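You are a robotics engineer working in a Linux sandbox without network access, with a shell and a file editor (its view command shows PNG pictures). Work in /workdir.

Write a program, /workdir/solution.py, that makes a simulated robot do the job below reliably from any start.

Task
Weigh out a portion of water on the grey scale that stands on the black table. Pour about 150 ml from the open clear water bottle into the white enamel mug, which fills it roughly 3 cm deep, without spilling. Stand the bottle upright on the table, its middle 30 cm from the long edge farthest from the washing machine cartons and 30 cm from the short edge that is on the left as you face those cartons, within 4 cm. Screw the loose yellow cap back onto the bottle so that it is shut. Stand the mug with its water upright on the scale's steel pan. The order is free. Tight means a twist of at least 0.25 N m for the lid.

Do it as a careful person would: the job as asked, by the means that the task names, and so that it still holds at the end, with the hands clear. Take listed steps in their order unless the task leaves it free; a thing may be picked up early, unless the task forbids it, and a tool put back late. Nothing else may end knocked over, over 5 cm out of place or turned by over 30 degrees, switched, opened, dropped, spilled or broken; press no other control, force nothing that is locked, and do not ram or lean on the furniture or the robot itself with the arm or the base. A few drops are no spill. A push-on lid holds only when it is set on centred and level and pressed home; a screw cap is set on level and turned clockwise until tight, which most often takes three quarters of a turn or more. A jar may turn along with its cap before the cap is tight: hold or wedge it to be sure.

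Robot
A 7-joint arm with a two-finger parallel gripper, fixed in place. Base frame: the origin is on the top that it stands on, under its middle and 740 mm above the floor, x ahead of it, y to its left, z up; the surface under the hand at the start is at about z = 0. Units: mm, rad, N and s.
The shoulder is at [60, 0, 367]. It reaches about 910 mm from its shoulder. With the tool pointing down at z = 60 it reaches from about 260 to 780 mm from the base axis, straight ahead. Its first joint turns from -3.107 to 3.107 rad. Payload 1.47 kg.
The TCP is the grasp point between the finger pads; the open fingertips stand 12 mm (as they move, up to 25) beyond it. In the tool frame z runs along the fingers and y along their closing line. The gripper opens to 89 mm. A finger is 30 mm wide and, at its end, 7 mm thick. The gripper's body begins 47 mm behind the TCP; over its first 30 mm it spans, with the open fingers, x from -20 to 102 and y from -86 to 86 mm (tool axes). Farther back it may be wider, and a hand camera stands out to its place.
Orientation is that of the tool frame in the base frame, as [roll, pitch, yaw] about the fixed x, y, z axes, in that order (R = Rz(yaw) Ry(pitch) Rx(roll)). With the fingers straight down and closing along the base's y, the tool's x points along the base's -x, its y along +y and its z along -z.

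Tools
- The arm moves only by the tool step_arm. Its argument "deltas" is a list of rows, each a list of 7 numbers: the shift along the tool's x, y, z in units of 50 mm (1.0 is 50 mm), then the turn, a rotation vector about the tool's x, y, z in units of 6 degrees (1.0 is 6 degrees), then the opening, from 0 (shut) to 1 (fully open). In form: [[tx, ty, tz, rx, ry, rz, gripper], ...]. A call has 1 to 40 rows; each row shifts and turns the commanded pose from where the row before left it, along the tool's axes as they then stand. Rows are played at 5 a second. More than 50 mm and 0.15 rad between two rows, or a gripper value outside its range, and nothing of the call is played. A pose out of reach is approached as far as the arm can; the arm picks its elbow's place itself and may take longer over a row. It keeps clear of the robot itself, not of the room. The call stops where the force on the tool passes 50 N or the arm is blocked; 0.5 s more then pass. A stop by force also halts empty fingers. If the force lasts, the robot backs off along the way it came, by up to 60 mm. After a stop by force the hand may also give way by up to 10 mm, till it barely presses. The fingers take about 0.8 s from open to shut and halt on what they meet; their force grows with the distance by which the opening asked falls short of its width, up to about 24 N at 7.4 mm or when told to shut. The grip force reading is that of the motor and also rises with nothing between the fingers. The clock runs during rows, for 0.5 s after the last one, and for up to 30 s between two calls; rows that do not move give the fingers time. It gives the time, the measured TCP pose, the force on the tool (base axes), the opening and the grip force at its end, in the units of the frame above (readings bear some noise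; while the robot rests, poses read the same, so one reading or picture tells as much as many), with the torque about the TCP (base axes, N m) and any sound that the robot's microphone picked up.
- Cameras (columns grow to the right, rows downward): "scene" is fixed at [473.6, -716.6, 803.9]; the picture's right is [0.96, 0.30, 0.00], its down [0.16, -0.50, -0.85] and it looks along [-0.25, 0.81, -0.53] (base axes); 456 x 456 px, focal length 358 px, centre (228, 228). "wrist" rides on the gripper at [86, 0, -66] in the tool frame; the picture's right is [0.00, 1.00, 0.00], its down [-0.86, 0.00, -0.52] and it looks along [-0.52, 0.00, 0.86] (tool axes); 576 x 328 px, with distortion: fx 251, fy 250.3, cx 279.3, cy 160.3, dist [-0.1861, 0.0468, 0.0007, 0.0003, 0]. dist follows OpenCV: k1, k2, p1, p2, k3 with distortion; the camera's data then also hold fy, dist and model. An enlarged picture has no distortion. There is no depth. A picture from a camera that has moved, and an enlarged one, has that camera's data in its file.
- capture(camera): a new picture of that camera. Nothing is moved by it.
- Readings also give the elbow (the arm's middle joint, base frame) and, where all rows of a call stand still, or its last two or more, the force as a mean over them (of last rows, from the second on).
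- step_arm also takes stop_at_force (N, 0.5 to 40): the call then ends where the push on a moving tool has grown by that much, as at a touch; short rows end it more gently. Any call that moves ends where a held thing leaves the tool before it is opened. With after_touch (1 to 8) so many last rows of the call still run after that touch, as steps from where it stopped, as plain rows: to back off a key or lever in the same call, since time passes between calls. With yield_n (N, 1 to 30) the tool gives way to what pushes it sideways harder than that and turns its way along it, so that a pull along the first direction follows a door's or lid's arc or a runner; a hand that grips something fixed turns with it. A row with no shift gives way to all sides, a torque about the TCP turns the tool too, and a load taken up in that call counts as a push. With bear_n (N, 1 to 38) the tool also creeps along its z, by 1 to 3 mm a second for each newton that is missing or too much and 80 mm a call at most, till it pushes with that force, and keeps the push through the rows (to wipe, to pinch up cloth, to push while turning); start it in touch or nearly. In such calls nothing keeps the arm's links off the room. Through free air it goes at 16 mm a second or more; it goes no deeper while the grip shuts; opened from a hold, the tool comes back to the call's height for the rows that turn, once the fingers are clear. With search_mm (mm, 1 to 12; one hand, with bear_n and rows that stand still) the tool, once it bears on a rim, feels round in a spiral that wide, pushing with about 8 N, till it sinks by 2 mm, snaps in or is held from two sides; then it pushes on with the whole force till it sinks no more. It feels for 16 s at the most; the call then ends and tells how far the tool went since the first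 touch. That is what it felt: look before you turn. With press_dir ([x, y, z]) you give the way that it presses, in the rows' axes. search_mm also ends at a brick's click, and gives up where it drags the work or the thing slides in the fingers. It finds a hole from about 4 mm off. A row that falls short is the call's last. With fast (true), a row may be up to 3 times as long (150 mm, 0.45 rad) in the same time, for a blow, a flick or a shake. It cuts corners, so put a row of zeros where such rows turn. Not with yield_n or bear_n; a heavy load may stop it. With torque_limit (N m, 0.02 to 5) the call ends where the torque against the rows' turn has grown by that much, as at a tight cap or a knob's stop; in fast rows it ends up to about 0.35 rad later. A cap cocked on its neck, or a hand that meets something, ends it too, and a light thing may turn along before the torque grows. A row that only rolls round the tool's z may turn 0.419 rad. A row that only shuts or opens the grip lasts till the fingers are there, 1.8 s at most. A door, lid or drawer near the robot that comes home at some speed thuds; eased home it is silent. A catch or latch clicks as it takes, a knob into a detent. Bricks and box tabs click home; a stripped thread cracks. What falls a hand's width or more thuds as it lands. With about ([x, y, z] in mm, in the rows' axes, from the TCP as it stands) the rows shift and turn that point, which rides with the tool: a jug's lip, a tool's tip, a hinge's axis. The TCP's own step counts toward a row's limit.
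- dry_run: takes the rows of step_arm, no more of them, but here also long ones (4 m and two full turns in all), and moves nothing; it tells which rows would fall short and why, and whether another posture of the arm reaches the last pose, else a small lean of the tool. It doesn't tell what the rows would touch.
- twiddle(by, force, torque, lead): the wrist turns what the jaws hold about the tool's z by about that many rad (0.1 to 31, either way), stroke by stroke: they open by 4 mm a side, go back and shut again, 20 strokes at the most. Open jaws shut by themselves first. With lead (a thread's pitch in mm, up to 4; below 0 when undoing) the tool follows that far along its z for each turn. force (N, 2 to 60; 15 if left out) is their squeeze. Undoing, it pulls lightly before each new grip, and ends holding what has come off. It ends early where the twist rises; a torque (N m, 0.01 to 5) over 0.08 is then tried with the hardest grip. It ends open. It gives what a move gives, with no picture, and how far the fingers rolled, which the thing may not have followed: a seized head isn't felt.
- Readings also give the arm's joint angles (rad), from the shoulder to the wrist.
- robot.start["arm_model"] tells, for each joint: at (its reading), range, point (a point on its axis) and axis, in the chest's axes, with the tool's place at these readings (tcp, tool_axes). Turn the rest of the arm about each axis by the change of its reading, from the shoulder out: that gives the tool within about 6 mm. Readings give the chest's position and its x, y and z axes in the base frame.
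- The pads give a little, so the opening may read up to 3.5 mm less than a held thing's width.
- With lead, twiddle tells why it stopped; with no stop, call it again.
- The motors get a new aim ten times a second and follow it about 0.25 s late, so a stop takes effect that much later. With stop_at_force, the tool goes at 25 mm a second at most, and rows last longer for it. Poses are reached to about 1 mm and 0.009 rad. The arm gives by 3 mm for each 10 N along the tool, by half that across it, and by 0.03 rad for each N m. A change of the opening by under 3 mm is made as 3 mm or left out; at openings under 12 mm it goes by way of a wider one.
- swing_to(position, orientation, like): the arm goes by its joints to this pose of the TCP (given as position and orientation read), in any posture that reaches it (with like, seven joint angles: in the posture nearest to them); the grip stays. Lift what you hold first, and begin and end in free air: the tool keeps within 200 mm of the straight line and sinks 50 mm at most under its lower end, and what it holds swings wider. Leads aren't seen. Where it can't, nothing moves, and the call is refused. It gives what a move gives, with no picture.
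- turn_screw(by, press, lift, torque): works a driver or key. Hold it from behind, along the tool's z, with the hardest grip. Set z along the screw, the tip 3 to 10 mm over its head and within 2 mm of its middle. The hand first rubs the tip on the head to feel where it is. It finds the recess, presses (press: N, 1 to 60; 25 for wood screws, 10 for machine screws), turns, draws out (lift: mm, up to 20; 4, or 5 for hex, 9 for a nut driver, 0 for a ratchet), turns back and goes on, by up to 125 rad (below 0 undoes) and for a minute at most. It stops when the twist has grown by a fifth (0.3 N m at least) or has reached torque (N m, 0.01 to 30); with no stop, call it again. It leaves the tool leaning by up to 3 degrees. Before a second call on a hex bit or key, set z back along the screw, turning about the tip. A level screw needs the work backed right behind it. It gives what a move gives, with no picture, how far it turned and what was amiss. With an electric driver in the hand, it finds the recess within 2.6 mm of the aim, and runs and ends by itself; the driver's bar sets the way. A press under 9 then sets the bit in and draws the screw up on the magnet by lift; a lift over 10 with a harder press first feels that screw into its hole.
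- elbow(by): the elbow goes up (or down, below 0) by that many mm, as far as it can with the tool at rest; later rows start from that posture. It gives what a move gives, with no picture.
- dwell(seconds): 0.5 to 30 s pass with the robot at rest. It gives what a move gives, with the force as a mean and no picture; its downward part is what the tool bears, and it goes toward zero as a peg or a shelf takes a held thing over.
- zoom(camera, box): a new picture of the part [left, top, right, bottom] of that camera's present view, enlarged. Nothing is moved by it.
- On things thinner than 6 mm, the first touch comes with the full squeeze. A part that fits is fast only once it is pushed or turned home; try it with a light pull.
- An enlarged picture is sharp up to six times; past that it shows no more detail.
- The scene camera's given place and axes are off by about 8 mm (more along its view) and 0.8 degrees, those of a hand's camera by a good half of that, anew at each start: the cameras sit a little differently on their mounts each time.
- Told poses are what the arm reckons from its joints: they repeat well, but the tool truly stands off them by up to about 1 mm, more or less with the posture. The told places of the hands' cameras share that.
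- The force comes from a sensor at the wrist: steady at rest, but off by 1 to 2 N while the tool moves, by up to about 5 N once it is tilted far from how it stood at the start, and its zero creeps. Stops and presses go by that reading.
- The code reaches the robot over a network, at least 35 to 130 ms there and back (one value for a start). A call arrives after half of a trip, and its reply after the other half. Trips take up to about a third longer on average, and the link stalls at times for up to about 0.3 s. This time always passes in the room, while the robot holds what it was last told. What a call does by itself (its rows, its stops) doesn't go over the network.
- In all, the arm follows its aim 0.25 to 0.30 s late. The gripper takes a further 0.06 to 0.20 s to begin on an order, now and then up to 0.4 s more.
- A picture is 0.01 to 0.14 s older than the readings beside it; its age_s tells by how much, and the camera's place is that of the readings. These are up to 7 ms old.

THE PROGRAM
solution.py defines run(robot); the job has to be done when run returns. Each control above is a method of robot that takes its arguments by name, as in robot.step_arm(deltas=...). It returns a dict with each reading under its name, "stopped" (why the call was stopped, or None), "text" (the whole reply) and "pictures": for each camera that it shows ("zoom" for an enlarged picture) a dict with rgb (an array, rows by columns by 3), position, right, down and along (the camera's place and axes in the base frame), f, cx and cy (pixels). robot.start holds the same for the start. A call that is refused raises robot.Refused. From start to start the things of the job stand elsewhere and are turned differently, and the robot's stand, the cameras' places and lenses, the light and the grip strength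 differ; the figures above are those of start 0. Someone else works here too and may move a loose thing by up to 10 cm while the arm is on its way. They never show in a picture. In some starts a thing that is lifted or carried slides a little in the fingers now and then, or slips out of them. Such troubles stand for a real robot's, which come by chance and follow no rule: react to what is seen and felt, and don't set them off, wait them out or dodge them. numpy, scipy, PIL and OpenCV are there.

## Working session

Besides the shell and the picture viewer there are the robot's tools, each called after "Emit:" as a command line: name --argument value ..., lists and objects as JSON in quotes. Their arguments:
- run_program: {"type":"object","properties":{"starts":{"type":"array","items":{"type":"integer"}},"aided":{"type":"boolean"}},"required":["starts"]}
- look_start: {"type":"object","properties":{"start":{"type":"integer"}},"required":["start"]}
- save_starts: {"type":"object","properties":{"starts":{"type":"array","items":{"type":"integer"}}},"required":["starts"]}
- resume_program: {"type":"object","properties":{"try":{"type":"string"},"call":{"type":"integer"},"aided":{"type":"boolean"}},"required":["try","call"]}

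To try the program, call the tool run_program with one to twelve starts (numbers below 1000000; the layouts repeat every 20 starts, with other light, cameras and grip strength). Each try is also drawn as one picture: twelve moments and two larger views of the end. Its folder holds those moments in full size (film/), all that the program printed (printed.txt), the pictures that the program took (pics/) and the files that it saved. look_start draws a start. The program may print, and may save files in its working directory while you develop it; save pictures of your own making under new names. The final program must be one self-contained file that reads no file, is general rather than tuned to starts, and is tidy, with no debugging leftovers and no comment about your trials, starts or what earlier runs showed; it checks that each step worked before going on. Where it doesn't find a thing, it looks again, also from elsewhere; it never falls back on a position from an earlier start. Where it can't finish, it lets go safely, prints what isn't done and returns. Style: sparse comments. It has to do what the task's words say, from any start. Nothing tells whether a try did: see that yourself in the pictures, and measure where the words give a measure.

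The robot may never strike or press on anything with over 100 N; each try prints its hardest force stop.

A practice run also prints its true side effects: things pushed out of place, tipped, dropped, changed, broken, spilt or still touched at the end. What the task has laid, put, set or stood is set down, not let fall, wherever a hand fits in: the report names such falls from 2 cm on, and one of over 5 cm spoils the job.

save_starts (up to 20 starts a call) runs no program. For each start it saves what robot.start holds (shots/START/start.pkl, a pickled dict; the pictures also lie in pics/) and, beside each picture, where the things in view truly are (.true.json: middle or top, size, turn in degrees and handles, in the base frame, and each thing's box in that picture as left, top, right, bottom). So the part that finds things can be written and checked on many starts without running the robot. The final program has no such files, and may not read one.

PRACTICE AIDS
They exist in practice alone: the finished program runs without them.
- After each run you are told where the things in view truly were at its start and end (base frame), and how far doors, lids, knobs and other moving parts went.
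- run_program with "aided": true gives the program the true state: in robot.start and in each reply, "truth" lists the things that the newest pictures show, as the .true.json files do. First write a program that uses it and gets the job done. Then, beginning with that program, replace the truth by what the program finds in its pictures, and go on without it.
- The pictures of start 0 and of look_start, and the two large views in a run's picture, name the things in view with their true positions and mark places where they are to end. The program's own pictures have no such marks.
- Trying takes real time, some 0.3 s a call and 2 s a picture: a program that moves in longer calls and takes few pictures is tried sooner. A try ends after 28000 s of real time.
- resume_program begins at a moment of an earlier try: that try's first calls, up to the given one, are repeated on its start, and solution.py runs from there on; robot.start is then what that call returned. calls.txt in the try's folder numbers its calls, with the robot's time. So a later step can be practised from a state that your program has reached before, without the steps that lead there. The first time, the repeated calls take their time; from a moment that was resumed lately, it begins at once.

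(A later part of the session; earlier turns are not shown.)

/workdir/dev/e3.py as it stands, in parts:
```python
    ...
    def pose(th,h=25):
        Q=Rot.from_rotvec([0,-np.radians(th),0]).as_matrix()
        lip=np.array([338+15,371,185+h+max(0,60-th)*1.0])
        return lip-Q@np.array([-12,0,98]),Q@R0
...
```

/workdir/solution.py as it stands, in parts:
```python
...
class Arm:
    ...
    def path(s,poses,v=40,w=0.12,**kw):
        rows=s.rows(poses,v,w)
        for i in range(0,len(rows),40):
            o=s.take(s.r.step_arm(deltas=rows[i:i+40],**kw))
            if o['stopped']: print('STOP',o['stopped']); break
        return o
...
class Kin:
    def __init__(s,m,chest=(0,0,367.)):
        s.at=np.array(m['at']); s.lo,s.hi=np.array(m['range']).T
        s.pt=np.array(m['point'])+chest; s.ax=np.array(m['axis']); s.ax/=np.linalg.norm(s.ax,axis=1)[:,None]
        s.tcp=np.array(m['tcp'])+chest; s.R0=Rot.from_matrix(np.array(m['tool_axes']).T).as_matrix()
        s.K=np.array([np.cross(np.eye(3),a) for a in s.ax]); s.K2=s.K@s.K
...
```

View /workdir/dev/v.png

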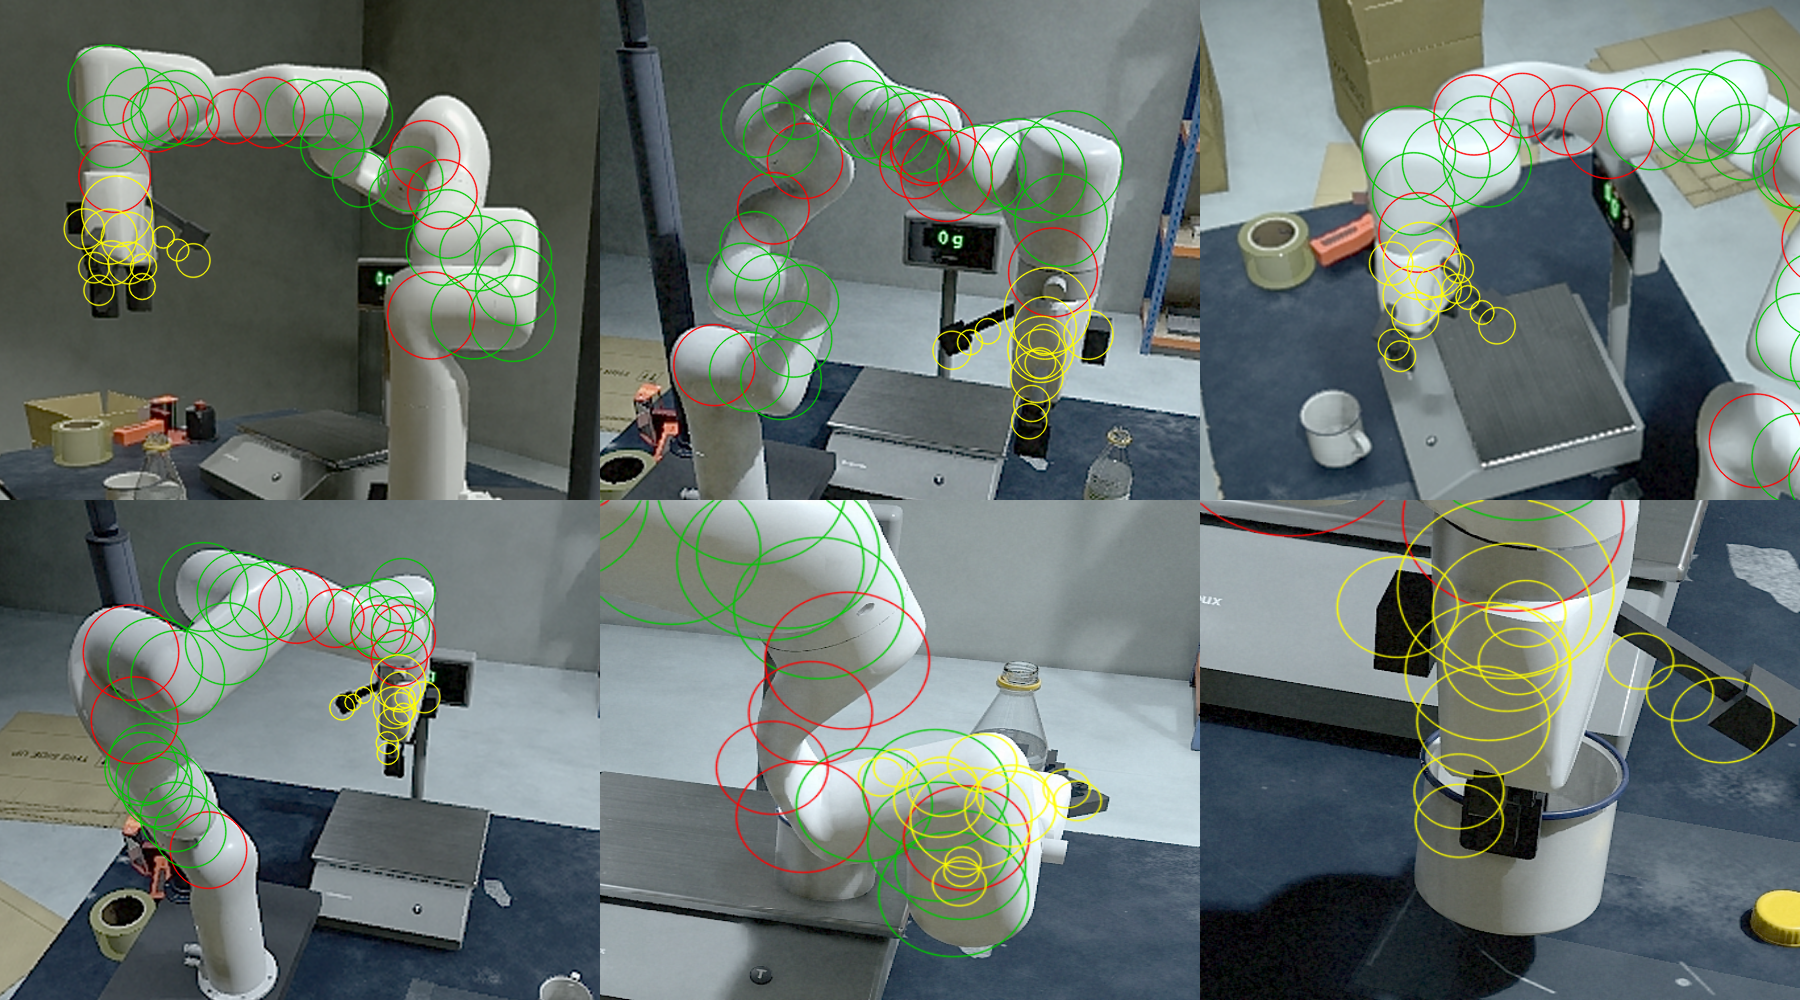

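```bash
cd /workdir; cat > src/00_head.py <<'E'
"""Weigh out 150 ml of water into the mug on the scale, cap the bottle and stand it at its place."""
import itertools

import cv2
import numpy as np
from scipy.optimize import least_squares
from scipy.spatial.transform import Rotation

# Sizes of the things, in mm.
TABLE = np.array([1200.0, 800.0])
GOAL_INSET = 300.0
PAN = np.array([300.0, 230.0])
PAN_Z = 105.0
MUG_R, MUG_H = 43.0, 80.0
BOTTLE_R, BOTTLE_H = 32.0, 213.0
RING_Z = 200.0
CAP_R, CAP_H = 16.0, 13.0
PORTION = 150.0
FULL_OPEN = 88.8
SHOULDER = np.array([60.0, 0.0])
UP = np.array([0.0, 0.0, 1.0])


class Failed(Exception):
    """A step could not be done."""


def unit(v):
    v = np.asarray(v, float)
    return v / np.linalg.norm(v, axis=-1, keepdims=True)


def norm(v):
    return np.linalg.norm(v, axis=-1)


def wrap(a):
    return (a + np.pi) % (2 * np.pi) - np.pi


def rot(v):
    v = np.asarray(v, float)
    return Rotation.from_rotvec(v.reshape(-1, 3)).as_matrix().reshape(v.shape[:-1] + (3, 3))


def rotvec(R):
    return Rotation.from_matrix(R.reshape(-1, 3, 3)).as_rotvec().reshape(R.shape[:-1])


def rot_z(a):
    return rot(np.asarray(a, float)[..., None] * UP)


def turn(R, v):
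    return (R @ np.asarray(v, float)[..., None])[..., 0]


def heading(a):
    return np.stack([np.cos(a), np.sin(a)], -1)


def azimuth(p):
    return np.arctan2(p[..., 1] - SHOULDER[1], p[..., 0] - SHOULDER[0])


def at_height(xy, z):
    xy = np.asarray(xy, float)[..., :2]
    shape = np.broadcast_shapes(xy.shape[:-1], np.shape(z))
    return np.concatenate([np.broadcast_to(xy, shape + (2,)), np.broadcast_to(z, shape)[..., None]], -1)


def hand(yaw, lean=0.0):
    """Tool axes: fingers down and camera toward yaw, then the fingers leaned toward the camera's side."""
    return rot_z(yaw) @ rot(np.asarray(lean, float)[..., None] * [0, -1, 0]) @ np.diag([1.0, -1.0, -1.0])


def grid(*axes):
    return [a.ravel() for a in np.meshgrid(*axes, indexing="ij")]


def circle(count):
    return np.arange(count) * 2 * np.pi / count


E
cat > src/10_kin.py <<'E'
# ---------------------------------------------------------------- kinematics and clearance

# Spheres (link, x, y, z, radius) that cover the arm with all joints at zero.
LINK_SPHERES = np.array([
    (2, 60, 50, 367, 50), (2, 60, 95, 365, 50), (2, 60, 95, 420, 48), (2, 60, 90, 470, 48), (2, 60, 45, 480, 48),
    (2, 60, 0, 490, 48), (2, 60, 0, 540, 46), (3, 75, 10, 595, 50), (3, 112, 0, 660, 50), (3, 108, 45, 650, 50),
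    (4, 112, -45, 660, 48), (4, 112, -85, 660, 46), (4, 75, -80, 715, 42), (4, 40, -50, 770, 46),
    (4, 35, 0, 735, 48), (4, 35, 0, 785, 48), (4, 35, 0, 830, 46), (5, 35, 0, 872, 46), (5, 35, -35, 910, 36),
    (5, 35, -65, 950, 32), (5, 35, -62, 1002, 42), (6, 35, -25, 1002, 42), (6, 35, 15, 1002, 44),
    (6, -5, 5, 1002, 44), (6, -41, 0, 985, 47), (6, -41, 0, 1035, 42), (7, -41, 0, 1085, 41)], float)
# Spheres (x, y, z, radius) of the gripper's body and its camera, in tool axes.
HAND_SPHERES = np.array([
    (0, 0, -125, 40), (0, 22, -92, 32), (0, -22, -92, 32), (0, 24, -64, 24), (0, -24, -64, 24),
    (-42, 0, -105, 22), (0, 50, -160, 14), (0, -50, -160, 14), (50, 0, -100, 13), (70, 0, -85, 13),
    (90, 0, -68, 20)], float)
NOTHING = np.zeros((0, 4))


def prism(xy, z0, z1, half=(0, 0), radius=0.0, yaw=0.0):
    """An upright box with rounded corners; with no half sizes, a cylinder."""
    return np.array([xy[0], xy[1], z0, z1, half[0], half[1], radius, yaw], float)


OWN_STAND = [prism((-2, 38), 0, 100, (140, 176)), prism((-105, 170), 0, 900, radius=36),
             prism(SHOULDER, 0, 420, radius=56)]


def distance(points, shapes):
    """Distance from each point to the nearest of the prisms."""
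    best = np.full(points.shape[:-1], 1e4, points.dtype)
    for x, y, z0, z1, hx, hy, radius, yaw in np.reshape(shapes, (-1, 8)).tolist():
        dx, dy = points[..., 0] - x, points[..., 1] - y
        if hx or hy:
            c, s = float(np.cos(yaw)), float(np.sin(yaw))
            a, b = np.abs(c * dx + s * dy) - hx, np.abs(c * dy - s * dx) - hy
            side = np.hypot(np.maximum(a, 0), np.maximum(b, 0)) + np.minimum(np.maximum(a, b), 0) - radius
        else:
            side = np.hypot(dx, dy) - radius
        top = np.maximum(z0 - points[..., 2], points[..., 2] - z1)
        gap = np.hypot(np.maximum(side, 0), np.maximum(top, 0)) + np.minimum(np.maximum(side, top), 0)
        best = np.minimum(best, gap)
    return best


class Space:
    """What a move has to keep clear of, and what the hand looks like meanwhile."""

    def __init__(self, shapes, width=FULL_OPEN, load=NOTHING):
        self.shapes = shapes
        y = width / 2
        fingers = [(0, side * (y + out), z, 17) for side in (1, -1) for out, z in ((25, -55), (15, -25), (4, 6))]
        self.tool = np.vstack([HAND_SPHERES, fingers, load])


class Kinematics:
    def __init__(self, model, chest):
        self.lo, self.hi = np.array(model["range"]).T
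        self._set(np.array(model["point"]) + chest, unit(model["axis"]), np.array(model["tcp"]) + chest,
                  Rotation.from_matrix(np.array(model["tool_axes"]).T).as_matrix())
        p, R, points, axes, _ = self.forward(-np.array([model["at"]]))
        self._set(points[0], axes[0], p[0], R[0])
        self.link = LINK_SPHERES[:, 0].astype(int) - 1
        self.random = np.random.default_rng(1)

    def _set(self, points, axes, tcp, tool):
        self.points, self.axes, self.tcp, self.tool = points, axes, tcp, tool
        self.skew = np.array([np.cross(np.eye(3), a) for a in axes])

    def forward(self, q):
        R, t = np.eye(3), np.zeros((len(q), 3))
        points, axes, links = [], [], []
        for i, K in enumerate(self.skew):
            points.append(R @ self.points[i] + t)
            R = R @ (np.eye(3) + np.sin(q[:, i, None, None]) * K + (1 - np.cos(q[:, i, None, None])) * (K @ K))
            t = points[-1] - R @ self.points[i]
            axes.append(R @ self.axes[i])
            links.append((R, t))
        return R @ self.tcp + t, R @ self.tool, np.stack(points, 1), np.stack(axes, 1), links

    def jacobian(self, q):
        p, R, points, axes, _ = self.forward(q)
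        return p, R, np.concatenate([np.cross(axes, p[:, None] - points), axes], 2).transpose(0, 2, 1)

    def solve(self, q, p, R, rounds, rest=None):
        """Least-motion inverse kinematics, as the arm itself moves; gives the joints and the miss in mm."""
        scale = np.array([1 / 300] * 3 + [1] * 3)
        for k in range(rounds + 1):
            p0, R0, J = self.jacobian(q)
            E = R @ R0.transpose(0, 2, 1)
            twist = np.stack([E[:, 2, 1] - E[:, 1, 2], E[:, 0, 2] - E[:, 2, 0], E[:, 1, 0] - E[:, 0, 1]], 1) / 2
            angle = np.arctan2(norm(twist), (np.trace(E, axis1=1, axis2=2) - 1) / 2)
            error = np.hstack([p - p0, twist * (angle / (norm(twist) + 1e-9))[:, None]]) * scale
            if k == rounds:
                return q, 300 * norm(error)
            J = J * scale[:, None]
            pull = 0.25 * (rest - q) if rest is not None and k < rounds - 7 else np.zeros_like(q)
            Jt = J.transpose(0, 2, 1)
            step = pull + (Jt @ np.linalg.solve(J @ Jt + 1e-4 * np.eye(6), (error - turn(J, pull))[..., None]))[..., 0]
            q = np.clip(q + step / np.maximum(1, np.abs(step).max(1, keepdims=True) / 0.5), self.lo, self.hi)

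    def postures(self, p, R, tries):
        """Different postures for each pose, and the number of the pose that each belongs to."""
        index = np.repeat(np.arange(len(p)), tries)
        swivel = self.random.uniform(-0.9, 0.9, len(index))
        rest = np.tile([0, 0.4, 0, 1.8, 0, 0.8, 0], (len(index), 1))
        rest[:, 0], rest[:, 2] = azimuth(p[index]) + swivel, -0.8 * swivel
        seed = rest + self.random.uniform(-1, 1, rest.shape) * [0, 0, 0, 0, 2.7, 1.2, 2.4]
        rest[:, 4:] = 0.5 * (seed[:, 4:] + rest[:, 4:])
        q, miss = self.solve(seed, p[index], R[index], 22, rest)
        good = (miss < 0.5) & (self.slack(q) > 0.05)
        return q[good], index[good]

    def slack(self, q):
        return np.minimum(q - self.lo, self.hi - q).min(-1)

    def clearance(self, q, space):
        p, R, _, _, links = self.forward(q)
        parts = [LINK_SPHERES[self.link == i, 1:4] @ A.transpose(0, 2, 1) + t[:, None] for i, (A, t) in enumerate(links)]
        centre = np.concatenate(parts + [space.tool[:, :3] @ R.transpose(0, 2, 1) + p[:, None]], 1).astype(np.float32)
        radius = np.r_[LINK_SPHERES[:, 4], space.tool[:, 3]].astype(np.float32)
        link = np.r_[self.link, np.full(len(space.tool), 7)]
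        body = slice(0, len(LINK_SPHERES) + len(HAND_SPHERES))
        gaps = [centre[:, body, 2] - radius[body], distance(centre, space.shapes) - radius,
                distance(centre[:, link >= 3], OWN_STAND) - radius[link >= 3],
                distance(centre[:, link < 3], OWN_STAND[:2]) - radius[link < 3]]
        for a, b in ((link <= 2, link >= 4), ((link == 3) | (link == 4), link == 7)):
            A, B = centre[:, a], centre[:, b]
            square = (A * A).sum(2)[:, :, None] + (B * B).sum(2)[:, None] - 2 * A @ B.transpose(0, 2, 1)
            gaps.append((np.sqrt(np.maximum(square, 0)) - radius[a, None] - radius[b]).min(2) + 5)
        return np.min([g.min(1) for g in gaps], 0)

    def follow(self, q, path, space, margin=None):
        """Follows paths (points, axes) from these postures. Gives the last postures and, for each path, its
        margin: the least clearance in mm, in which nearness to a joint's end counts too. Below 0 it fails."""
        q = q.copy()
        margin = np.full(len(q), 40.0) if margin is None else margin.copy()
        points, axes = path
        for k in range(points.shape[1]):
            live = np.flatnonzero(margin > 0)
            if not len(live):
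                break
            new, miss = self.solve(q[live], points[live, k], axes[live, k], 2)
            leap = np.abs(new - q[live]).max(1)
            room = np.min([self.clearance(new, space) - 4, 150 * (self.slack(new) - 0.04), 150 * (0.4 - leap)], 0)
            margin[live] = np.where(miss < 1, np.minimum(margin[live], room), -1)
            q[live] = new
        return q, margin

    def route(self, start, goal, space):
        """Postures that lead from start to goal, joint by joint in straight lines, or None."""
        ends = self.clearance(np.array([start, goal]), space)

        def free(a, b):
            t = np.linspace(0, 1, int(np.abs(a - b).max() / 0.06) + 2)[:, None]
            q = a + (b - a) * t
            need = np.minimum.reduce([ends[0] - 2 + 40 * np.abs(q - start).max(1),
                                      ends[1] - 2 + 40 * np.abs(q - goal).max(1), np.full(len(q), 25)])
            return bool(np.all(self.clearance(q, space) >= need))

        if free(start, goal):
            return [goal]
        trees = [[(start, None)], [(goal, None)]]
        low, high = np.minimum(start, goal) - 0.8, np.maximum(start, goal) + 0.8
        low[[1, 3]] = np.minimum(low[[1, 3]], [-0.8, 0.9])
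        for k in range(1500):
            aim = np.clip(self.random.uniform(low, high), self.lo + 0.1, self.hi - 0.1)
            reached = []
            for tree in (trees[k % 2], trees[1 - k % 2]):
                near = tree[int(np.argmin([norm(node[0] - aim) for node in tree]))]
                if not reached:
                    aim = near[0] + (aim - near[0]) * min(1, 0.7 / norm(aim - near[0]))
                if not free(near[0], aim):
                    break
                tree.append((aim, near))
                reached.append(tree[-1])
            if len(reached) == 2:
                chains = [[], []]
                for chain, node in zip(chains, reached[::1 - 2 * (k % 2)]):
                    while node:
                        chain.append(node[0])
                        node = node[1]
                todo, way = chains[0][::-1] + chains[1][1:], [start]
                while len(todo) > 1:
                    far = next((j for j in range(len(todo) - 1, 1, -1) if free(todo[0], todo[j])), 1)
                    todo = todo[far:]
                    way.append(todo[0])
                return way[1:]
        return None


def line(p0, p1, R, count):
    t = np.arange(1, count + 1)[:, None] / count
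    points = p0[:, None] + (p1 - p0)[:, None] * t
    return points, np.broadcast_to(R[:, None], points.shape + (3,))


def arc(p0, p1, R, spin, count):
    """A path round the shoulder from p0 to p1, on which the tool spins about the vertical by spin."""
    t = np.arange(1, count + 1) / count
    r0, r1 = norm(p0[:, :2] - SHOULDER)[:, None], norm(p1[:, :2] - SHOULDER)[:, None]
    a0, a1 = azimuth(p0)[:, None], azimuth(p1)[:, None]
    xy = SHOULDER + (r0 + (r1 - r0) * t)[..., None] * heading(a0 + (a1 - a0) * t)
    return at_height(xy, p0[:, 2:] + (p1 - p0)[:, 2:] * t), rot_z(spin[:, None] * t) @ R[:, None]


def spin_on_the_spot(p, R, spin, count):
    return arc(p, p, R, np.broadcast_to(spin, len(p)), count)


def join(*paths):
    return tuple(np.concatenate(part, 1) for part in zip(*paths))


def pick(path, index):
    return path[0][index], path[1][index]


E
cat > src/20_arm.py <<'E'
# ---------------------------------------------------------------- the arm

class Arm:
    """Moves the arm. aim is the commanded pose, of which every row is a change; p and R are the measured one."""

    def __init__(self, robot):
        self.robot = robot
        self.kin = Kinematics(robot.start["arm_model"], np.array(robot.start["chest position"]))
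        self.note(robot.start)
        self.aim = self.p, self.R
        self.opening = 1.0

    def note(self, reply):
        self.p = np.array(reply["position"], float)
        self.R = Rotation.from_euler("xyz", reply["orientation"]).as_matrix()
        self.q = np.array(reply["joint angles"], float)
        self.width = reply["gripper_width"]
        self.force = np.array(reply.get("mean force") or reply["contact_force"], float)
        self.torque = np.array(reply["wrist_torque"], float)
        self.clock = reply["clock"]
        return reply

    def rest(self, seconds=0.5):
        self.note(self.robot.dwell(seconds=seconds))
        return self.force

    def sync(self):
        self.rest()
        self.aim = self.p, self.R

    def rows(self, poses):
        p, R = self.aim
        rows = []
        for p1, R1 in poses:
            rows.append(np.r_[R.T @ (p1 - p) / 50, np.degrees(rotvec(R.T @ R1)) / 6, self.opening].tolist())
            p, R = p1, R1
        return rows

    def play(self, poses, **options):
        """One row for each pose. Gives the reason for a stop, or None."""
        for first in range(0, len(poses), 40):
            part = poses[first:first + 40]
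            stopped = self.note(self.robot.step_arm(deltas=self.rows(part), **options))["stopped"]
            if stopped:
                self.sync()
                return stopped
            self.aim = part[-1]
        return None

    def timed(self, path, speed, rate):
        """Poses along a path, five a second, easing in and out."""
        points = np.vstack([self.aim[0], np.reshape(path[0], (-1, 3))])
        axes = np.concatenate([[self.aim[1]], np.reshape(path[1], (-1, 3, 3))])
        turns = rotvec(axes[:-1].transpose(0, 2, 1) @ axes[1:])
        time = np.r_[0, np.cumsum(np.maximum(norm(np.diff(points, axis=0)) / speed, norm(turns) / rate) * 5 + 1e-6)]
        count = int(time[-1]) + (3 if time[-1] > 1 else 1)
        pace = np.minimum(np.minimum(np.arange(1, count + 1), np.arange(count, 0, -1)) / 2, 1)
        poses = []
        for s in np.interp(np.cumsum(pace) / pace.sum() * time[-1], time, np.arange(len(time))):
            i = min(int(s), len(turns) - 1)
            poses.append((points[i] + (points[i + 1] - points[i]) * (s - i), axes[i] @ rot(turns[i] * (s - i))))
        return poses

    def travel(self, path, speed=140.0, rate=0.55):
        stopped = self.play(self.timed(path, speed, rate))
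        if stopped:
            raise Stopped(stopped)

    def move(self, p, R=None, speed=140.0, rate=0.55):
        self.travel((p, self.aim[1] if R is None else R), speed, rate)

    def move_exactly(self, p, R, speed=100.0):
        self.move(p, R, speed)
        for _ in range(3):
            self.sync()
            if norm(self.p - p) < 0.5 and norm(rotvec(self.R.T @ R)) < 0.005:
                break
            self.move(p, R)

    def touch(self, depth, force, step=1.2):
        """Goes down until the force has grown by that much; tells whether it has."""
        p, R = self.aim
        count = int(np.ceil(depth / step))
        return bool(self.play([(p - UP * depth * (k + 1) / count, R) for k in range(count)], stop_at_force=force))

    def grip(self, width):
        self.opening = float(np.clip(width / FULL_OPEN, 0, 1))
        self.play([self.aim])

    def swing(self, goal, space):
        way = self.kin.route(self.q, goal, space)
        if way is None:
            raise Stopped("no clear way for the arm")
        start = self.q
        for end in way:
            hops = int(np.abs(end - start).max() / 0.9) + 1
            for q in np.linspace(start, end, hops + 1)[1:]:
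                p, R = self.kin.forward(q[None])[:2]
                try:
                    reply = self.note(self.robot.swing_to(
                        position=p[0].tolist(), orientation=Rotation.from_matrix(R[0]).as_euler("xyz").tolist(),
                        like=q.tolist()))
                except self.robot.Refused as refusal:
                    self.sync()
                    raise Stopped(str(refusal))
                if reply["stopped"]:
                    self.sync()
                    raise Stopped(reply["stopped"])
            start = end
        self.sync()


E
python3 - <<'E'
s=open('/workdir/src/00_head.py').read()
s=s.replace('''    """A step could not be done."""
''','''    """A step could not be done."""


class Stopped(Failed):
    """A move ended early or could not begin."""
''')
open('/workdir/src/00_head.py','w').write(s)
E
cat > dev/survey.py <<'E'
def run(robot):
    A=Arm(robot)
    A.move(at_height(A.p,560))
    space=Space([prism((x,y),0,430,(400,400)) for x,y in ((650,0),(250,600),(250,-600))])
    az=np.radians(np.arange(-90,91,30))
    if azimuth(A.p)>0: az=az[::-1]
    for a in az:
        p=at_height(SHOULDER+430*heading(a),615); R=hand(a,np.radians(41))
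        q,miss=A.kin.solve(np.array([[a,-0.2,0,1.6,0,0.8,0]]),p[None],R[None],20)
        A.swing(q[0],space); robot.capture(camera='wrist')
        print(A.clock,q[0].round(2),A.q,A.force,A.torque)
    robot.capture(camera='scene')
E
cat src/00_head.py src/10_kin.py src/20_arm.py dev/survey.py > solution.py
```

```text
(no output)
```

Emit:
run_program --starts '[0,1,2,3,4,5,6,7,8,9]'

```text
start 0: the program ran to its end; ended at 30 s after 27 calls; force stops 0; side effects: none; picture: runs/021_start0/film.png
truly, at the start (base frame, mm): water bottle middle [573.0, 250.0, 107.0], turned -31.0 degrees; enamel mug middle [370.0, 77.0, 40.0], turned 83.0 degrees; shop scale pan top [250.0, 407.0, 105.0], turned 0.0 degrees; lid middle [490.0, 120.0, 7.0], turned 180.0 degrees
truly, at the end (base frame, mm): water bottle middle [573.0, 250.0, 107.0], turned -31.0 degrees; enamel mug middle [370.0, 77.0, 40.0], turned 83.0 degrees; shop scale pan top [250.0, 407.0, 105.0], turned 0.0 degrees
8.8 [-1.57 -0.6   0.    2.07  0.    0.96  0.  ] [-1.511 -0.597 -0.038  2.063 -0.044  0.963  0.031] [ 0.51  0.01 -0.59] [-0.06  0.06 -0.04]
13.7 [-1.05 -0.6  -0.    2.07  0.    0.96  0.  ] [-1.056e+00 -5.950e-01  5.000e-03  2.061e+00  3.000e-03  9.620e-01
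 -2.000e-03] [ 0.51 -0.1  -0.2 ] [-0.01  0.05 -0.03]
16.3 [-0.52 -0.6  -0.    2.07  0.    0.96 -0.  ] [-5.150e-01 -6.000e-01 -9.000e-03  2.068e+00 -7.000e-03  9.560e-01
  2.000e-03] [ 0.5  -0.33  0.11] [0.05 0.08 0.01]
20.9 [-0.   -0.6  -0.    2.07  0.    0.96 -0.  ] [-7.000e-03 -5.970e-01  7.000e-03  2.063e+00 -2.000e-03  9.620e-01
  2.000e-03] [ 0.36 -0.29  0.43] [0.03 0.09 0.03]
24.2 [ 0.52 -0.6  -0.    2.07  0.    0.96 -0.  ] [ 0.51  -0.597  0.007  2.063  0.01   0.962 -0.007] [ 0.32 -0.07  0.72] [-0.02  0.1   0.02]
26.9 [ 1.05 -0.6  -0.    2.07  0.    0.96 -0.  ] [ 1.016 -0.602  0.017  2.068  0.024  0.956 -0.019] [0.01 0.13 0.66] [-0.09  0.03 -0.02]
30.2 [ 1.57 -0.6  -0.    2.07  0.    0.96 -0.  ] [ 1.527 -0.602  0.026  2.068  0.031  0.958 -0.021] [-0.25  0.34  0.54] [-0.1  -0.04 -0.04]

start 1: the program ran to its end; ended at 29 s after 27 calls; force stops 0; side effects: none; picture: runs/021_start1/film.png
truly, at the start (base frame, mm): water bottle middle [659.0, 149.0, 107.0], turned -25.0 degrees; enamel mug middle [299.0, 123.0, 40.0], turned 64.0 degrees; shop scale pan top [200.0, 445.0, 105.0], turned 0.0 degrees; lid middle [440.0, 120.0, 7.0], turned 180.0 degrees
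truly, at the end (base frame, mm): water bottle middle [659.0, 149.0, 107.0], turned -25.0 degrees; enamel mug middle [299.0, 123.0, 40.0], turned 64.0 degrees; shop scale pan top [200.0, 445.0, 105.0], turned 0.0 degrees
8.5 [-1.57 -0.6  -0.    2.06  0.    0.96  0.  ] [-1.524 -0.6   -0.03   2.068 -0.033  0.956  0.024] [-1.34 -0.04 -0.76] [-0.08 -0.16  0.13]
13.4 [-1.05 -0.6  -0.    2.06  0.    0.96  0.  ] [-1.052e+00 -5.990e-01  2.000e-03  2.065e+00  1.000e-02  9.620e-01
 -9.000e-03] [-0.74 -0.05 -0.69] [-0.1  -0.13  0.05]
15.9 [-0.52 -0.6   0.    2.07  0.    0.96  0.  ] [-0.513 -0.6   -0.009  2.068 -0.009  0.955  0.005] [-0.75 -0.1  -0.33] [-0.03 -0.11  0.01]
20.4 [ 0.   -0.6   0.    2.07 -0.    0.96  0.  ] [-2.000e-03 -6.020e-01 -2.000e-03  2.072e+00  3.000e-03  9.530e-01
 -7.000e-03] [ 0.12 -0.24  0.26] [ 0.01 -0.02 -0.01]
23.6 [ 0.52 -0.6   0.    2.07 -0.    0.96  0.  ] [ 0.506 -0.602  0.009  2.068  0.014  0.956 -0.01 ] [ 0.19 -0.21  0.79] [-0.01  0.09  0.01]
26.1 [ 1.05 -0.6   0.    2.06 -0.    0.96  0.  ] [ 1.018 -0.6    0.019  2.068  0.017  0.96  -0.017] [ 0.52 -0.44  1.01] [-0.04  0.13  0.06]
29.4 [ 1.57 -0.6   0.    2.06 -0.    0.96  0.  ] [ 1.524 -0.595  0.028  2.061  0.033  0.965 -0.024] [ 0.77 -0.49  1.49] [-0.08  0.1   0.08]

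start 2: the program ran to its end; ended at 29 s after 27 calls; force stops 0; side effects: none; picture: runs/021_start2/film.png
truly, at the start (base frame, mm): water bottle middle [405.0, -42.0, 107.0], turned 59.0 degrees; enamel mug middle [515.0, -381.0, 40.0], turned -9.0 degrees; shop scale pan top [192.0, -450.0, 105.0], turned 90.0 degrees; shop scale middle [212.0, -450.0, 210.0], turned 90.0 degrees; shop scale tare button middle [356.0, -390.0, 64.0], slid to -0.0 (shut 0.0, open 2.0)
truly, at the end (base frame, mm): water bottle middle [405.0, -42.0, 107.0], turned 59.0 degrees; enamel mug middle [515.0, -381.0, 40.0], turned -9.0 degrees; shop scale pan top [192.0, -450.0, 105.0], turned 90.0 degrees
truly, parts that move: shop scale tare button slides from 0 (shut) to 2 (open) mm: -0 at the start, -0 to -0 on the way, -0 at the end
7.8 [-1.57 -0.6  -0.    2.07  0.    0.96 -0.  ] [-1.531 -0.597 -0.024  2.063 -0.03   0.962  0.026] [ 0.25 -0.52 -0.34] [ 0.03  0.02 -0.04]
12.8 [-1.05 -0.6  -0.    2.07  0.    0.96 -0.  ] [-1.058 -0.597  0.003  2.065  0.009  0.96  -0.007] [ 0.18 -0.63 -0.22] [0.05 0.01 0.01]
15.4 [-0.52 -0.6  -0.    2.07  0.    0.96 -0.  ] [-0.51  -0.6   -0.01   2.066 -0.01   0.958  0.005] [ 0.46 -0.6  -0.41] [0.05 0.   0.02]
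20.7 [-0.   -0.6  -0.    2.07  0.    0.96 -0.  ] [-2.000e-03 -6.020e-01  2.000e-03  2.068e+00  5.000e-03  9.580e-01
 -3.000e-03] [ 0.31 -0.12 -0.52] [ 0.   -0.01 -0.01]
24.1 [ 0.52 -0.6   0.    2.07 -0.    0.96 -0.  ] [ 0.508 -0.599  0.01   2.066  0.009  0.958 -0.009] [ 0.28 -0.09 -0.33] [0.01 0.   0.  ]
26.6 [ 1.05 -0.6   0.    2.07 -0.    0.96  0.  ] [ 1.019 -0.602  0.016  2.07   0.021  0.955 -0.017] [ 0.22  0.19 -0.45] [ 0.    0.   -0.01]
29.2 [ 1.57 -0.6   0.    2.07 -0.    0.96  0.  ] [ 1.532 -0.6    0.023  2.065  0.03   0.963 -0.024] [ 0.1   0.61 -0.45] [-0.03  0.02 -0.01]

start 3: the program ran to its end; ended at 33 s after 27 calls; force stops 0; side effects: none; picture: runs/021_start3/film.png
truly, at the start (base frame, mm): water bottle middle [630.0, -14.0, 107.0], turned -99.0 degrees; enamel mug middle [300.0, 79.0, 40.0], turned 77.0 degrees; shop scale pan top [250.0, 450.0, 105.0], turned 0.0 degrees; shop scale tare button middle [310.0, 286.0, 64.0], slid to -0.0 (shut 0.0, open 2.0); shop scale middle [250.0, 430.0, 210.0], turned 0.0 degrees
truly, at the end (base frame, mm): water bottle middle [630.0, -14.0, 107.0], turned -99.0 degrees; enamel mug middle [300.0, 79.0, 40.0], turned 77.0 degrees; shop scale pan top [250.0, 450.0, 105.0], turned 0.0 degrees
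truly, parts that move: shop scale tare button slides from 0 (shut) to 2 (open) mm: -0 at the start, -0 to -0 on the way, -0 at the end
8.7 [ 1.57 -0.6   0.    2.07 -0.    0.96  0.  ] [ 1.531 -0.6    0.026  2.066  0.028  0.96  -0.017] [ 0.53 -0.1  -0.06] [-0.04  0.03  0.09]
11.4 [ 1.05 -0.6   0.    2.07 -0.    0.96  0.  ] [ 1.021 -0.599  0.017  2.063  0.016  0.962 -0.012] [ 0.17  0.46 -0.17] [-0.09 -0.03  0.02]
14.8 [ 0.52 -0.6   0.    2.07 -0.    0.96  0.  ] [ 5.110e-01 -5.990e-01  1.200e-02  2.065e+00  5.000e-03  9.600e-01
 -2.000e-03] [0.09 0.32 0.31] [-0.07  0.02  0.01]
17.4 [ 0.   -0.6   0.    2.07 -0.    0.96  0.  ] [ 5.000e-03 -5.990e-01 -3.000e-03  2.065e+00 -2.000e-03  9.620e-01
  3.000e-03] [0.21 0.89 0.09] [-0.1   0.03 -0.08]
23.3 [-0.52 -0.6  -0.    2.07 -0.    0.96 -0.  ] [-0.508 -0.595 -0.01   2.059 -0.012  0.965  0.01 ] [-0.17  0.79  0.03] [-0.05 -0.03 -0.07]
26.7 [-1.05 -0.6  -0.    2.07 -0.    0.96 -0.  ] [-1.052 -0.599  0.005  2.063  0.003  0.963  0.   ] [-0.33  0.52  0.08] [ 0.01 -0.04 -0.02]
32.4 [-1.57 -0.6  -0.    2.07 -0.    0.96 -0.  ] [-1.525 -0.6   -0.028  2.065 -0.033  0.96   0.026] [-0.16 -0.04  0.1 ] [ 0.07  0.   -0.02]

start 4: the program ran to its end; ended at 31 s after 27 calls; force stops 0; side effects: none; picture: runs/021_start4/film.png
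truly, at the start (base frame, mm): water bottle middle [543.0, -36.0, 107.0], turned -121.0 degrees; enamel mug middle [340.0, -38.0, 40.0], turned -102.0 degrees; shop scale pan top [200.0, 475.0, 105.0], turned 0.0 degrees; lid middle [440.0, 120.0, 7.0], turned 180.0 degrees; shop scale middle [200.0, 455.0, 210.0], turned 0.0 degrees
truly, at the end (base frame, mm): water bottle middle [543.0, -36.0, 107.0], turned -121.0 degrees; enamel mug middle [340.0, -38.0, 40.0], turned -102.0 degrees; shop scale pan top [200.0, 475.0, 105.0], turned 0.0 degrees
9.0 [ 1.57 -0.6   0.    2.06 -0.    0.96  0.  ] [ 1.525 -0.599  0.028  2.063  0.031  0.962 -0.026] [ 0.21  0.01 -0.22] [0.01 0.03 0.02]
12.4 [ 1.05 -0.6   0.    2.07 -0.    0.96  0.  ] [ 1.026 -0.597  0.012  2.063  0.021  0.963 -0.017] [ 0.06 -0.03 -0.07] [0.   0.   0.01]
14.9 [ 0.52 -0.6   0.    2.07 -0.    0.96  0.  ] [ 0.511 -0.6    0.01   2.066  0.007  0.96  -0.005] [ 0.09  0.07 -0.16] [-0.01 -0.01  0.  ]
17.5 [ 0.   -0.6   0.    2.07 -0.    0.96  0.  ] [-2.00e-03 -6.04e-01  0.00e+00  2.07e+00  3.00e-03  9.56e-01 -2.00e-03] [ 0.13  0.08 -0.12] [-0.02  0.    0.  ]
22.7 [-0.52 -0.6   0.    2.07 -0.    0.96  0.  ] [-0.508 -0.6   -0.009  2.066 -0.01   0.956  0.009] [ 0.07 -0.01 -0.02] [0.   0.01 0.  ]
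25.3 [-1.05 -0.6   0.    2.07 -0.    0.96 -0.  ] [-1.056 -0.602  0.007  2.068  0.007  0.958 -0.005] [-0.01 -0.04 -0.15] [-0.01 -0.01  0.  ]
31.0 [-1.57 -0.6  -0.    2.07  0.    0.96 -0.  ] [-1.527 -0.597 -0.026  2.061 -0.03   0.963  0.019] [ 0.03 -0.13 -0.16] [0.   0.01 0.  ]

start 5: the program ran to its end; ended at 32 s after 27 calls; force stops 0; side effects: none; picture: runs/021_start5/film.png
truly, at the start (base frame, mm): water bottle middle [383.0, 57.0, 107.0], turned -128.0 degrees; enamel mug middle [497.0, -164.0, 40.0], turned -162.0 degrees; shop scale pan top [230.0, -406.0, 105.0], turned 135.0 degrees; lid middle [240.0, -56.0, 7.0], turned -45.0 degrees; shop scale tare button middle [303.0, -248.0, 64.0], slid to -0.0 (shut 0.0, open 2.0)
truly, at the end (base frame, mm): water bottle middle [383.0, 57.0, 107.0], turned -128.0 degrees; enamel mug middle [497.0, -164.0, 40.0], turned -162.0 degrees; shop scale pan top [230.0, -406.0, 105.0], turned 135.0 degrees
truly, parts that move: shop scale tare button slides from 0 (shut) to 2 (open) mm: -0 at the start, -0 to -0 on the way, -0 at the end
8.9 [ 1.57 -0.6   0.    2.07 -0.    0.96  0.  ] [ 1.525 -0.6    0.03   2.068  0.03   0.956 -0.021] [ 0.01  0.8  -0.32] [-0.07  0.01 -0.01]
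12.1 [ 1.05 -0.6   0.    2.07 -0.    0.96  0.  ] [ 1.019 -0.602  0.017  2.072  0.023  0.951 -0.017] [ 0.04  0.94 -0.45] [-0.06 -0.02 -0.06]
14.7 [ 0.52 -0.6   0.    2.07 -0.    0.96  0.  ] [ 0.513 -0.599  0.009  2.063  0.005  0.965 -0.003] [-0.27  0.43 -0.05] [-0.04 -0.03 -0.05]
17.3 [ 0.   -0.6   0.    2.07 -0.    0.96  0.  ] [ 0.000e+00 -5.970e-01  2.000e-03  2.061e+00 -2.000e-03  9.650e-01
  5.000e-03] [-0.49 -0.09  0.63] [0.01 0.03 0.01]
22.9 [-0.52 -0.6  -0.    2.07 -0.    0.96  0.  ] [-0.508 -0.595 -0.01   2.059 -0.014  0.965  0.014] [-0.47 -0.6   0.92] [0.11 0.02 0.07]
26.2 [-1.05 -0.6  -0.    2.07  0.    0.96 -0.  ] [-1.054 -0.602  0.005  2.07   0.005  0.955 -0.003] [-0.81 -0.91  0.94] [ 0.17 -0.07  0.12]
31.7 [-1.57 -0.6  -0.    2.07  0.    0.96 -0.  ] [-1.524 -0.597 -0.028  2.059 -0.033  0.965  0.026] [-0.63 -1.22  1.  ] [ 0.23 -0.09  0.07]

start 6: the program ran to its end; ended at 29 s after 27 calls; force stops 0; side effects: none; picture: runs/021_start6/film.png
truly, at the start (base frame, mm): water bottle middle [610.0, 278.0, 107.0], turned 174.0 degrees; enamel mug middle [550.0, 171.0, 40.0], turned -12.0 degrees; shop scale pan top [250.0, 447.0, 105.0], turned 0.0 degrees; lid middle [490.0, 70.0, 7.0], turned 180.0 degrees
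truly, at the end (base frame, mm): water bottle middle [610.0, 278.0, 107.0], turned 174.0 degrees; enamel mug middle [550.0, 171.0, 40.0], turned -12.0 degrees; shop scale pan top [250.0, 447.0, 105.0], turned 0.0 degrees
8.3 [ 1.57 -0.6  -0.    2.07  0.    0.96 -0.  ] [ 1.529 -0.6    0.026  2.066  0.033  0.96  -0.026] [ 0.52  0.03 -0.24] [0.04 0.05 0.05]
11.0 [ 1.05 -0.6  -0.    2.07  0.    0.96 -0.  ] [ 1.019 -0.597  0.019  2.063  0.017  0.965 -0.014] [ 0.15  0.08 -0.26] [0.02 0.01 0.01]
13.5 [ 0.52 -0.6  -0.    2.06  0.    0.96 -0.  ] [ 0.51  -0.599  0.01   2.063  0.009  0.963 -0.007] [-0.1  -0.09 -0.04] [ 0.04 -0.03  0.02]
16.1 [-0.   -0.6  -0.    2.06  0.    0.96 -0.  ] [ 7.000e-03 -5.970e-01 -5.000e-03  2.061e+00 -2.000e-03  9.670e-01
 -2.000e-03] [-0.18  0.37 -0.17] [-0.06 -0.07 -0.05]
21.4 [-0.52 -0.6   0.    2.06  0.    0.96  0.  ] [-0.506 -0.595 -0.012  2.059 -0.014  0.965  0.009] [-0.45  0.19 -0.18] [-0.02 -0.02  0.  ]
24.8 [-1.05 -0.6   0.    2.06 -0.    0.96  0.  ] [-1.051e+00 -5.990e-01  5.000e-03  2.063e+00  3.000e-03  9.620e-01
 -2.000e-03] [-0.39  0.16 -0.03] [-0.01 -0.03  0.03]
29.0 [-1.57 -0.6   0.    2.06 -0.    0.96  0.  ] [-1.534 -0.6   -0.021  2.066 -0.028  0.958  0.023] [-0.61  0.22 -0.18] [-0.06 -0.07  0.07]

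start 7: the program ran to its end; ended at 32 s after 29 calls; force stops 0; side effects: none; picture: runs/021_start7/film.png
truly, at the start (base frame, mm): water bottle middle [537.0, 149.0, 107.0], turned -43.0 degrees; enamel mug middle [597.0, 276.0, 40.0], turned -32.0 degrees; shop scale pan top [458.0, -178.0, 105.0], turned 135.0 degrees; shop scale tare button middle [531.0, -20.0, 64.0], slid to -0.0 (shut 0.0, open 2.0); shop scale middle [472.0, -164.0, 210.0], turned 135.0 degrees
truly, at the end (base frame, mm): water bottle middle [537.0, 149.0, 107.0], turned -43.0 degrees; enamel mug middle [597.0, 276.0, 40.0], turned -32.0 degrees; shop scale pan top [458.0, -178.0, 105.0], turned 135.0 degrees
truly, parts that move: shop scale tare button slides from 0 (shut) to 2 (open) mm: -0 at the start, -0 to -0 on the way, -0 at the end
11.0 [-1.57 -0.6  -0.    2.07  0.    0.96 -0.  ] [-1.525 -0.602 -0.031  2.068 -0.028  0.956  0.016] [-0.04  0.04  0.12] [ 0.02 -0.07  0.02]
14.8 [-1.05 -0.6  -0.    2.07  0.    0.96 -0.  ] [-1.056e+00 -6.000e-01  5.000e-03  2.066e+00  3.000e-03  9.580e-01
 -2.000e-03] [0.05 0.13 0.04] [-0.04 -0.06 -0.02]
18.2 [-0.52 -0.6  -0.    2.07  0.    0.96 -0.  ] [-0.51  -0.6   -0.01   2.068 -0.01   0.958  0.012] [0.13 0.02 0.05] [ 0.   -0.04 -0.03]
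22.9 [ 0.   -0.6  -0.    2.07  0.    0.96 -0.  ] [ 0.000e+00 -5.990e-01  2.000e-03  2.063e+00 -3.000e-03  9.630e-01
  3.000e-03] [0.07 0.02 0.04] [-0.01 -0.02 -0.03]
26.3 [ 0.52 -0.6  -0.    2.07  0.    0.96 -0.  ] [ 0.51  -0.6    0.007  2.066  0.009  0.958 -0.007] [0.11 0.06 0.08] [-0.01  0.   -0.01]
28.8 [ 1.05 -0.6  -0.    2.07  0.    0.96 -0.  ] [ 1.016 -0.599  0.021  2.065  0.017  0.962 -0.014] [0.21 0.05 0.03] [-0.04  0.07  0.02]
32.1 [ 1.57 -0.6  -0.    2.07  0.    0.96 -0.  ] [ 1.529 -0.602  0.026  2.07   0.028  0.953 -0.021] [ 0.15 -0.06  0.08] [-0.02  0.06  0.  ]

start 8: the program ran to its end; ended at 31 s after 27 calls; force stops 0; side effects: none; picture: runs/021_start8/film.png
truly, at the start (base frame, mm): water bottle middle [411.0, 758.0, 107.0], turned 104.0 degrees; enamel mug middle [485.0, 379.0, 40.0], turned 15.0 degrees; shop scale pan top [192.0, 450.0, 105.0], turned 90.0 degrees; shop scale middle [212.0, 450.0, 210.0], turned 90.0 degrees; shop scale tare button middle [356.0, 510.0, 64.0], slid to -0.0 (shut 0.0, open 2.0)
truly, at the end (base frame, mm): water bottle middle [411.0, 758.0, 107.0], turned 104.0 degrees; enamel mug middle [485.0, 379.0, 40.0], turned 15.0 degrees; shop scale pan top [192.0, 450.0, 105.0], turned 90.0 degrees
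truly, parts that move: shop scale tare button slides from 0 (shut) to 2 (open) mm: -0 at the start, -0 to -0 on the way, -0 at the end
8.2 [ 1.57 -0.6   0.    2.07 -0.    0.96  0.  ] [ 1.531 -0.599  0.026  2.065  0.026  0.962 -0.024] [ 0.3   0.19 -0.11] [0.   0.04 0.05]
11.6 [ 1.05 -0.6   0.    2.07 -0.    0.96  0.  ] [ 1.028 -0.6    0.014  2.068  0.017  0.956 -0.014] [ 0.28  0.27 -0.1 ] [-0.02  0.02  0.02]
14.2 [ 0.52 -0.6   0.    2.07 -0.    0.96  0.  ] [ 0.51  -0.599  0.009  2.066  0.014  0.962 -0.005] [ 0.27  0.08 -0.14] [-0.01  0.01  0.02]
16.8 [ 0.   -0.6   0.    2.07 -0.    0.96  0.  ] [ 2.000e-03 -6.020e-01  0.000e+00  2.066e+00 -2.000e-03  9.630e-01
 -2.000e-03] [ 0.13  0.02 -0.01] [-0.02 -0.02 -0.01]
21.8 [-0.52 -0.6   0.    2.07 -0.    0.96  0.  ] [-0.508 -0.6   -0.01   2.066 -0.016  0.958  0.012] [ 0.11 -0.19  0.13] [ 0.   -0.02  0.  ]
25.4 [-1.05 -0.6   0.    2.07 -0.    0.96  0.  ] [-1.051e+00 -5.990e-01  2.000e-03  2.063e+00  7.000e-03  9.620e-01
 -3.000e-03] [-0.05 -0.34  0.11] [ 0.03 -0.03  0.01]
30.3 [-1.57 -0.6   0.    2.07 -0.    0.96  0.  ] [-1.525 -0.595 -0.031  2.065 -0.026  0.958  0.017] [ 0.02 -0.3   0.22] [ 0.06 -0.02 -0.01]

start 9: the program ran to its end; ended at 34 s after 27 calls; force stops 0; side effects: none; picture: runs/021_start9/film.png
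truly, at the start (base frame, mm): water bottle middle [258.0, 146.0, 107.0], turned 47.0 degrees; enamel mug middle [457.0, 51.0, 40.0], turned -173.0 degrees; shop scale pan top [450.0, -224.0, 105.0], turned -180.0 degrees; shop scale tare button middle [390.0, -60.0, 64.0], slid to -0.0 (shut 0.0, open 2.0)
truly, at the end (base frame, mm): water bottle middle [258.0, 146.0, 107.0], turned 47.0 degrees; enamel mug middle [457.0, 51.0, 40.0], turned -173.0 degrees; shop scale pan top [450.0, -224.0, 105.0], turned -180.0 degrees
truly, parts that move: shop scale tare button slides from 0 (shut) to 2 (open) mm: -0 at the start, -0 to -0 on the way, -0 at the end
8.6 [ 1.57 -0.6   0.    2.07 -0.    0.96  0.  ] [ 1.527 -0.597  0.03   2.063  0.026  0.963 -0.023] [ 0.32 -0.01 -0.07] [0.03 0.03 0.03]
12.1 [ 1.05 -0.6   0.    2.07 -0.    0.96  0.  ] [ 1.025 -0.599  0.017  2.065  0.016  0.958 -0.012] [ 0.01 -0.13  0.04] [0.03 0.   0.01]
14.7 [ 0.52 -0.6   0.    2.07 -0.    0.96  0.  ] [ 0.508 -0.6    0.012  2.066  0.007  0.96  -0.003] [ 0.18 -0.3  -0.07] [0.06 0.03 0.05]
18.1 [ 0.   -0.6   0.    2.07 -0.    0.96  0.  ] [ 2.000e-03 -6.000e-01  0.000e+00  2.068e+00 -3.000e-03  9.550e-01
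  3.000e-03] [ 0.16 -0.44 -0.19] [0.04 0.03 0.03]
24.0 [-0.52 -0.6   0.    2.07 -0.    0.96  0.  ] [-5.080e-01 -5.990e-01 -1.200e-02  2.065e+00 -7.000e-03  9.600e-01
  2.000e-03] [ 0.22 -0.29 -0.22] [0.02 0.   0.  ]
27.5 [-1.05 -0.6  -0.    2.07  0.    0.96 -0.  ] [-1.051e+00 -5.990e-01  5.000e-03  2.065e+00  2.000e-03  9.600e-01
  2.000e-03] [ 0.25 -0.33 -0.17] [ 0.04  0.03 -0.02]
33.3 [-1.57 -0.6  -0.    2.07  0.    0.96 -0.  ] [-1.524 -0.599 -0.03   2.061 -0.028  0.965  0.021] [-0.09 -0.13 -0.09] [ 0.01 -0.01  0.  ]
```

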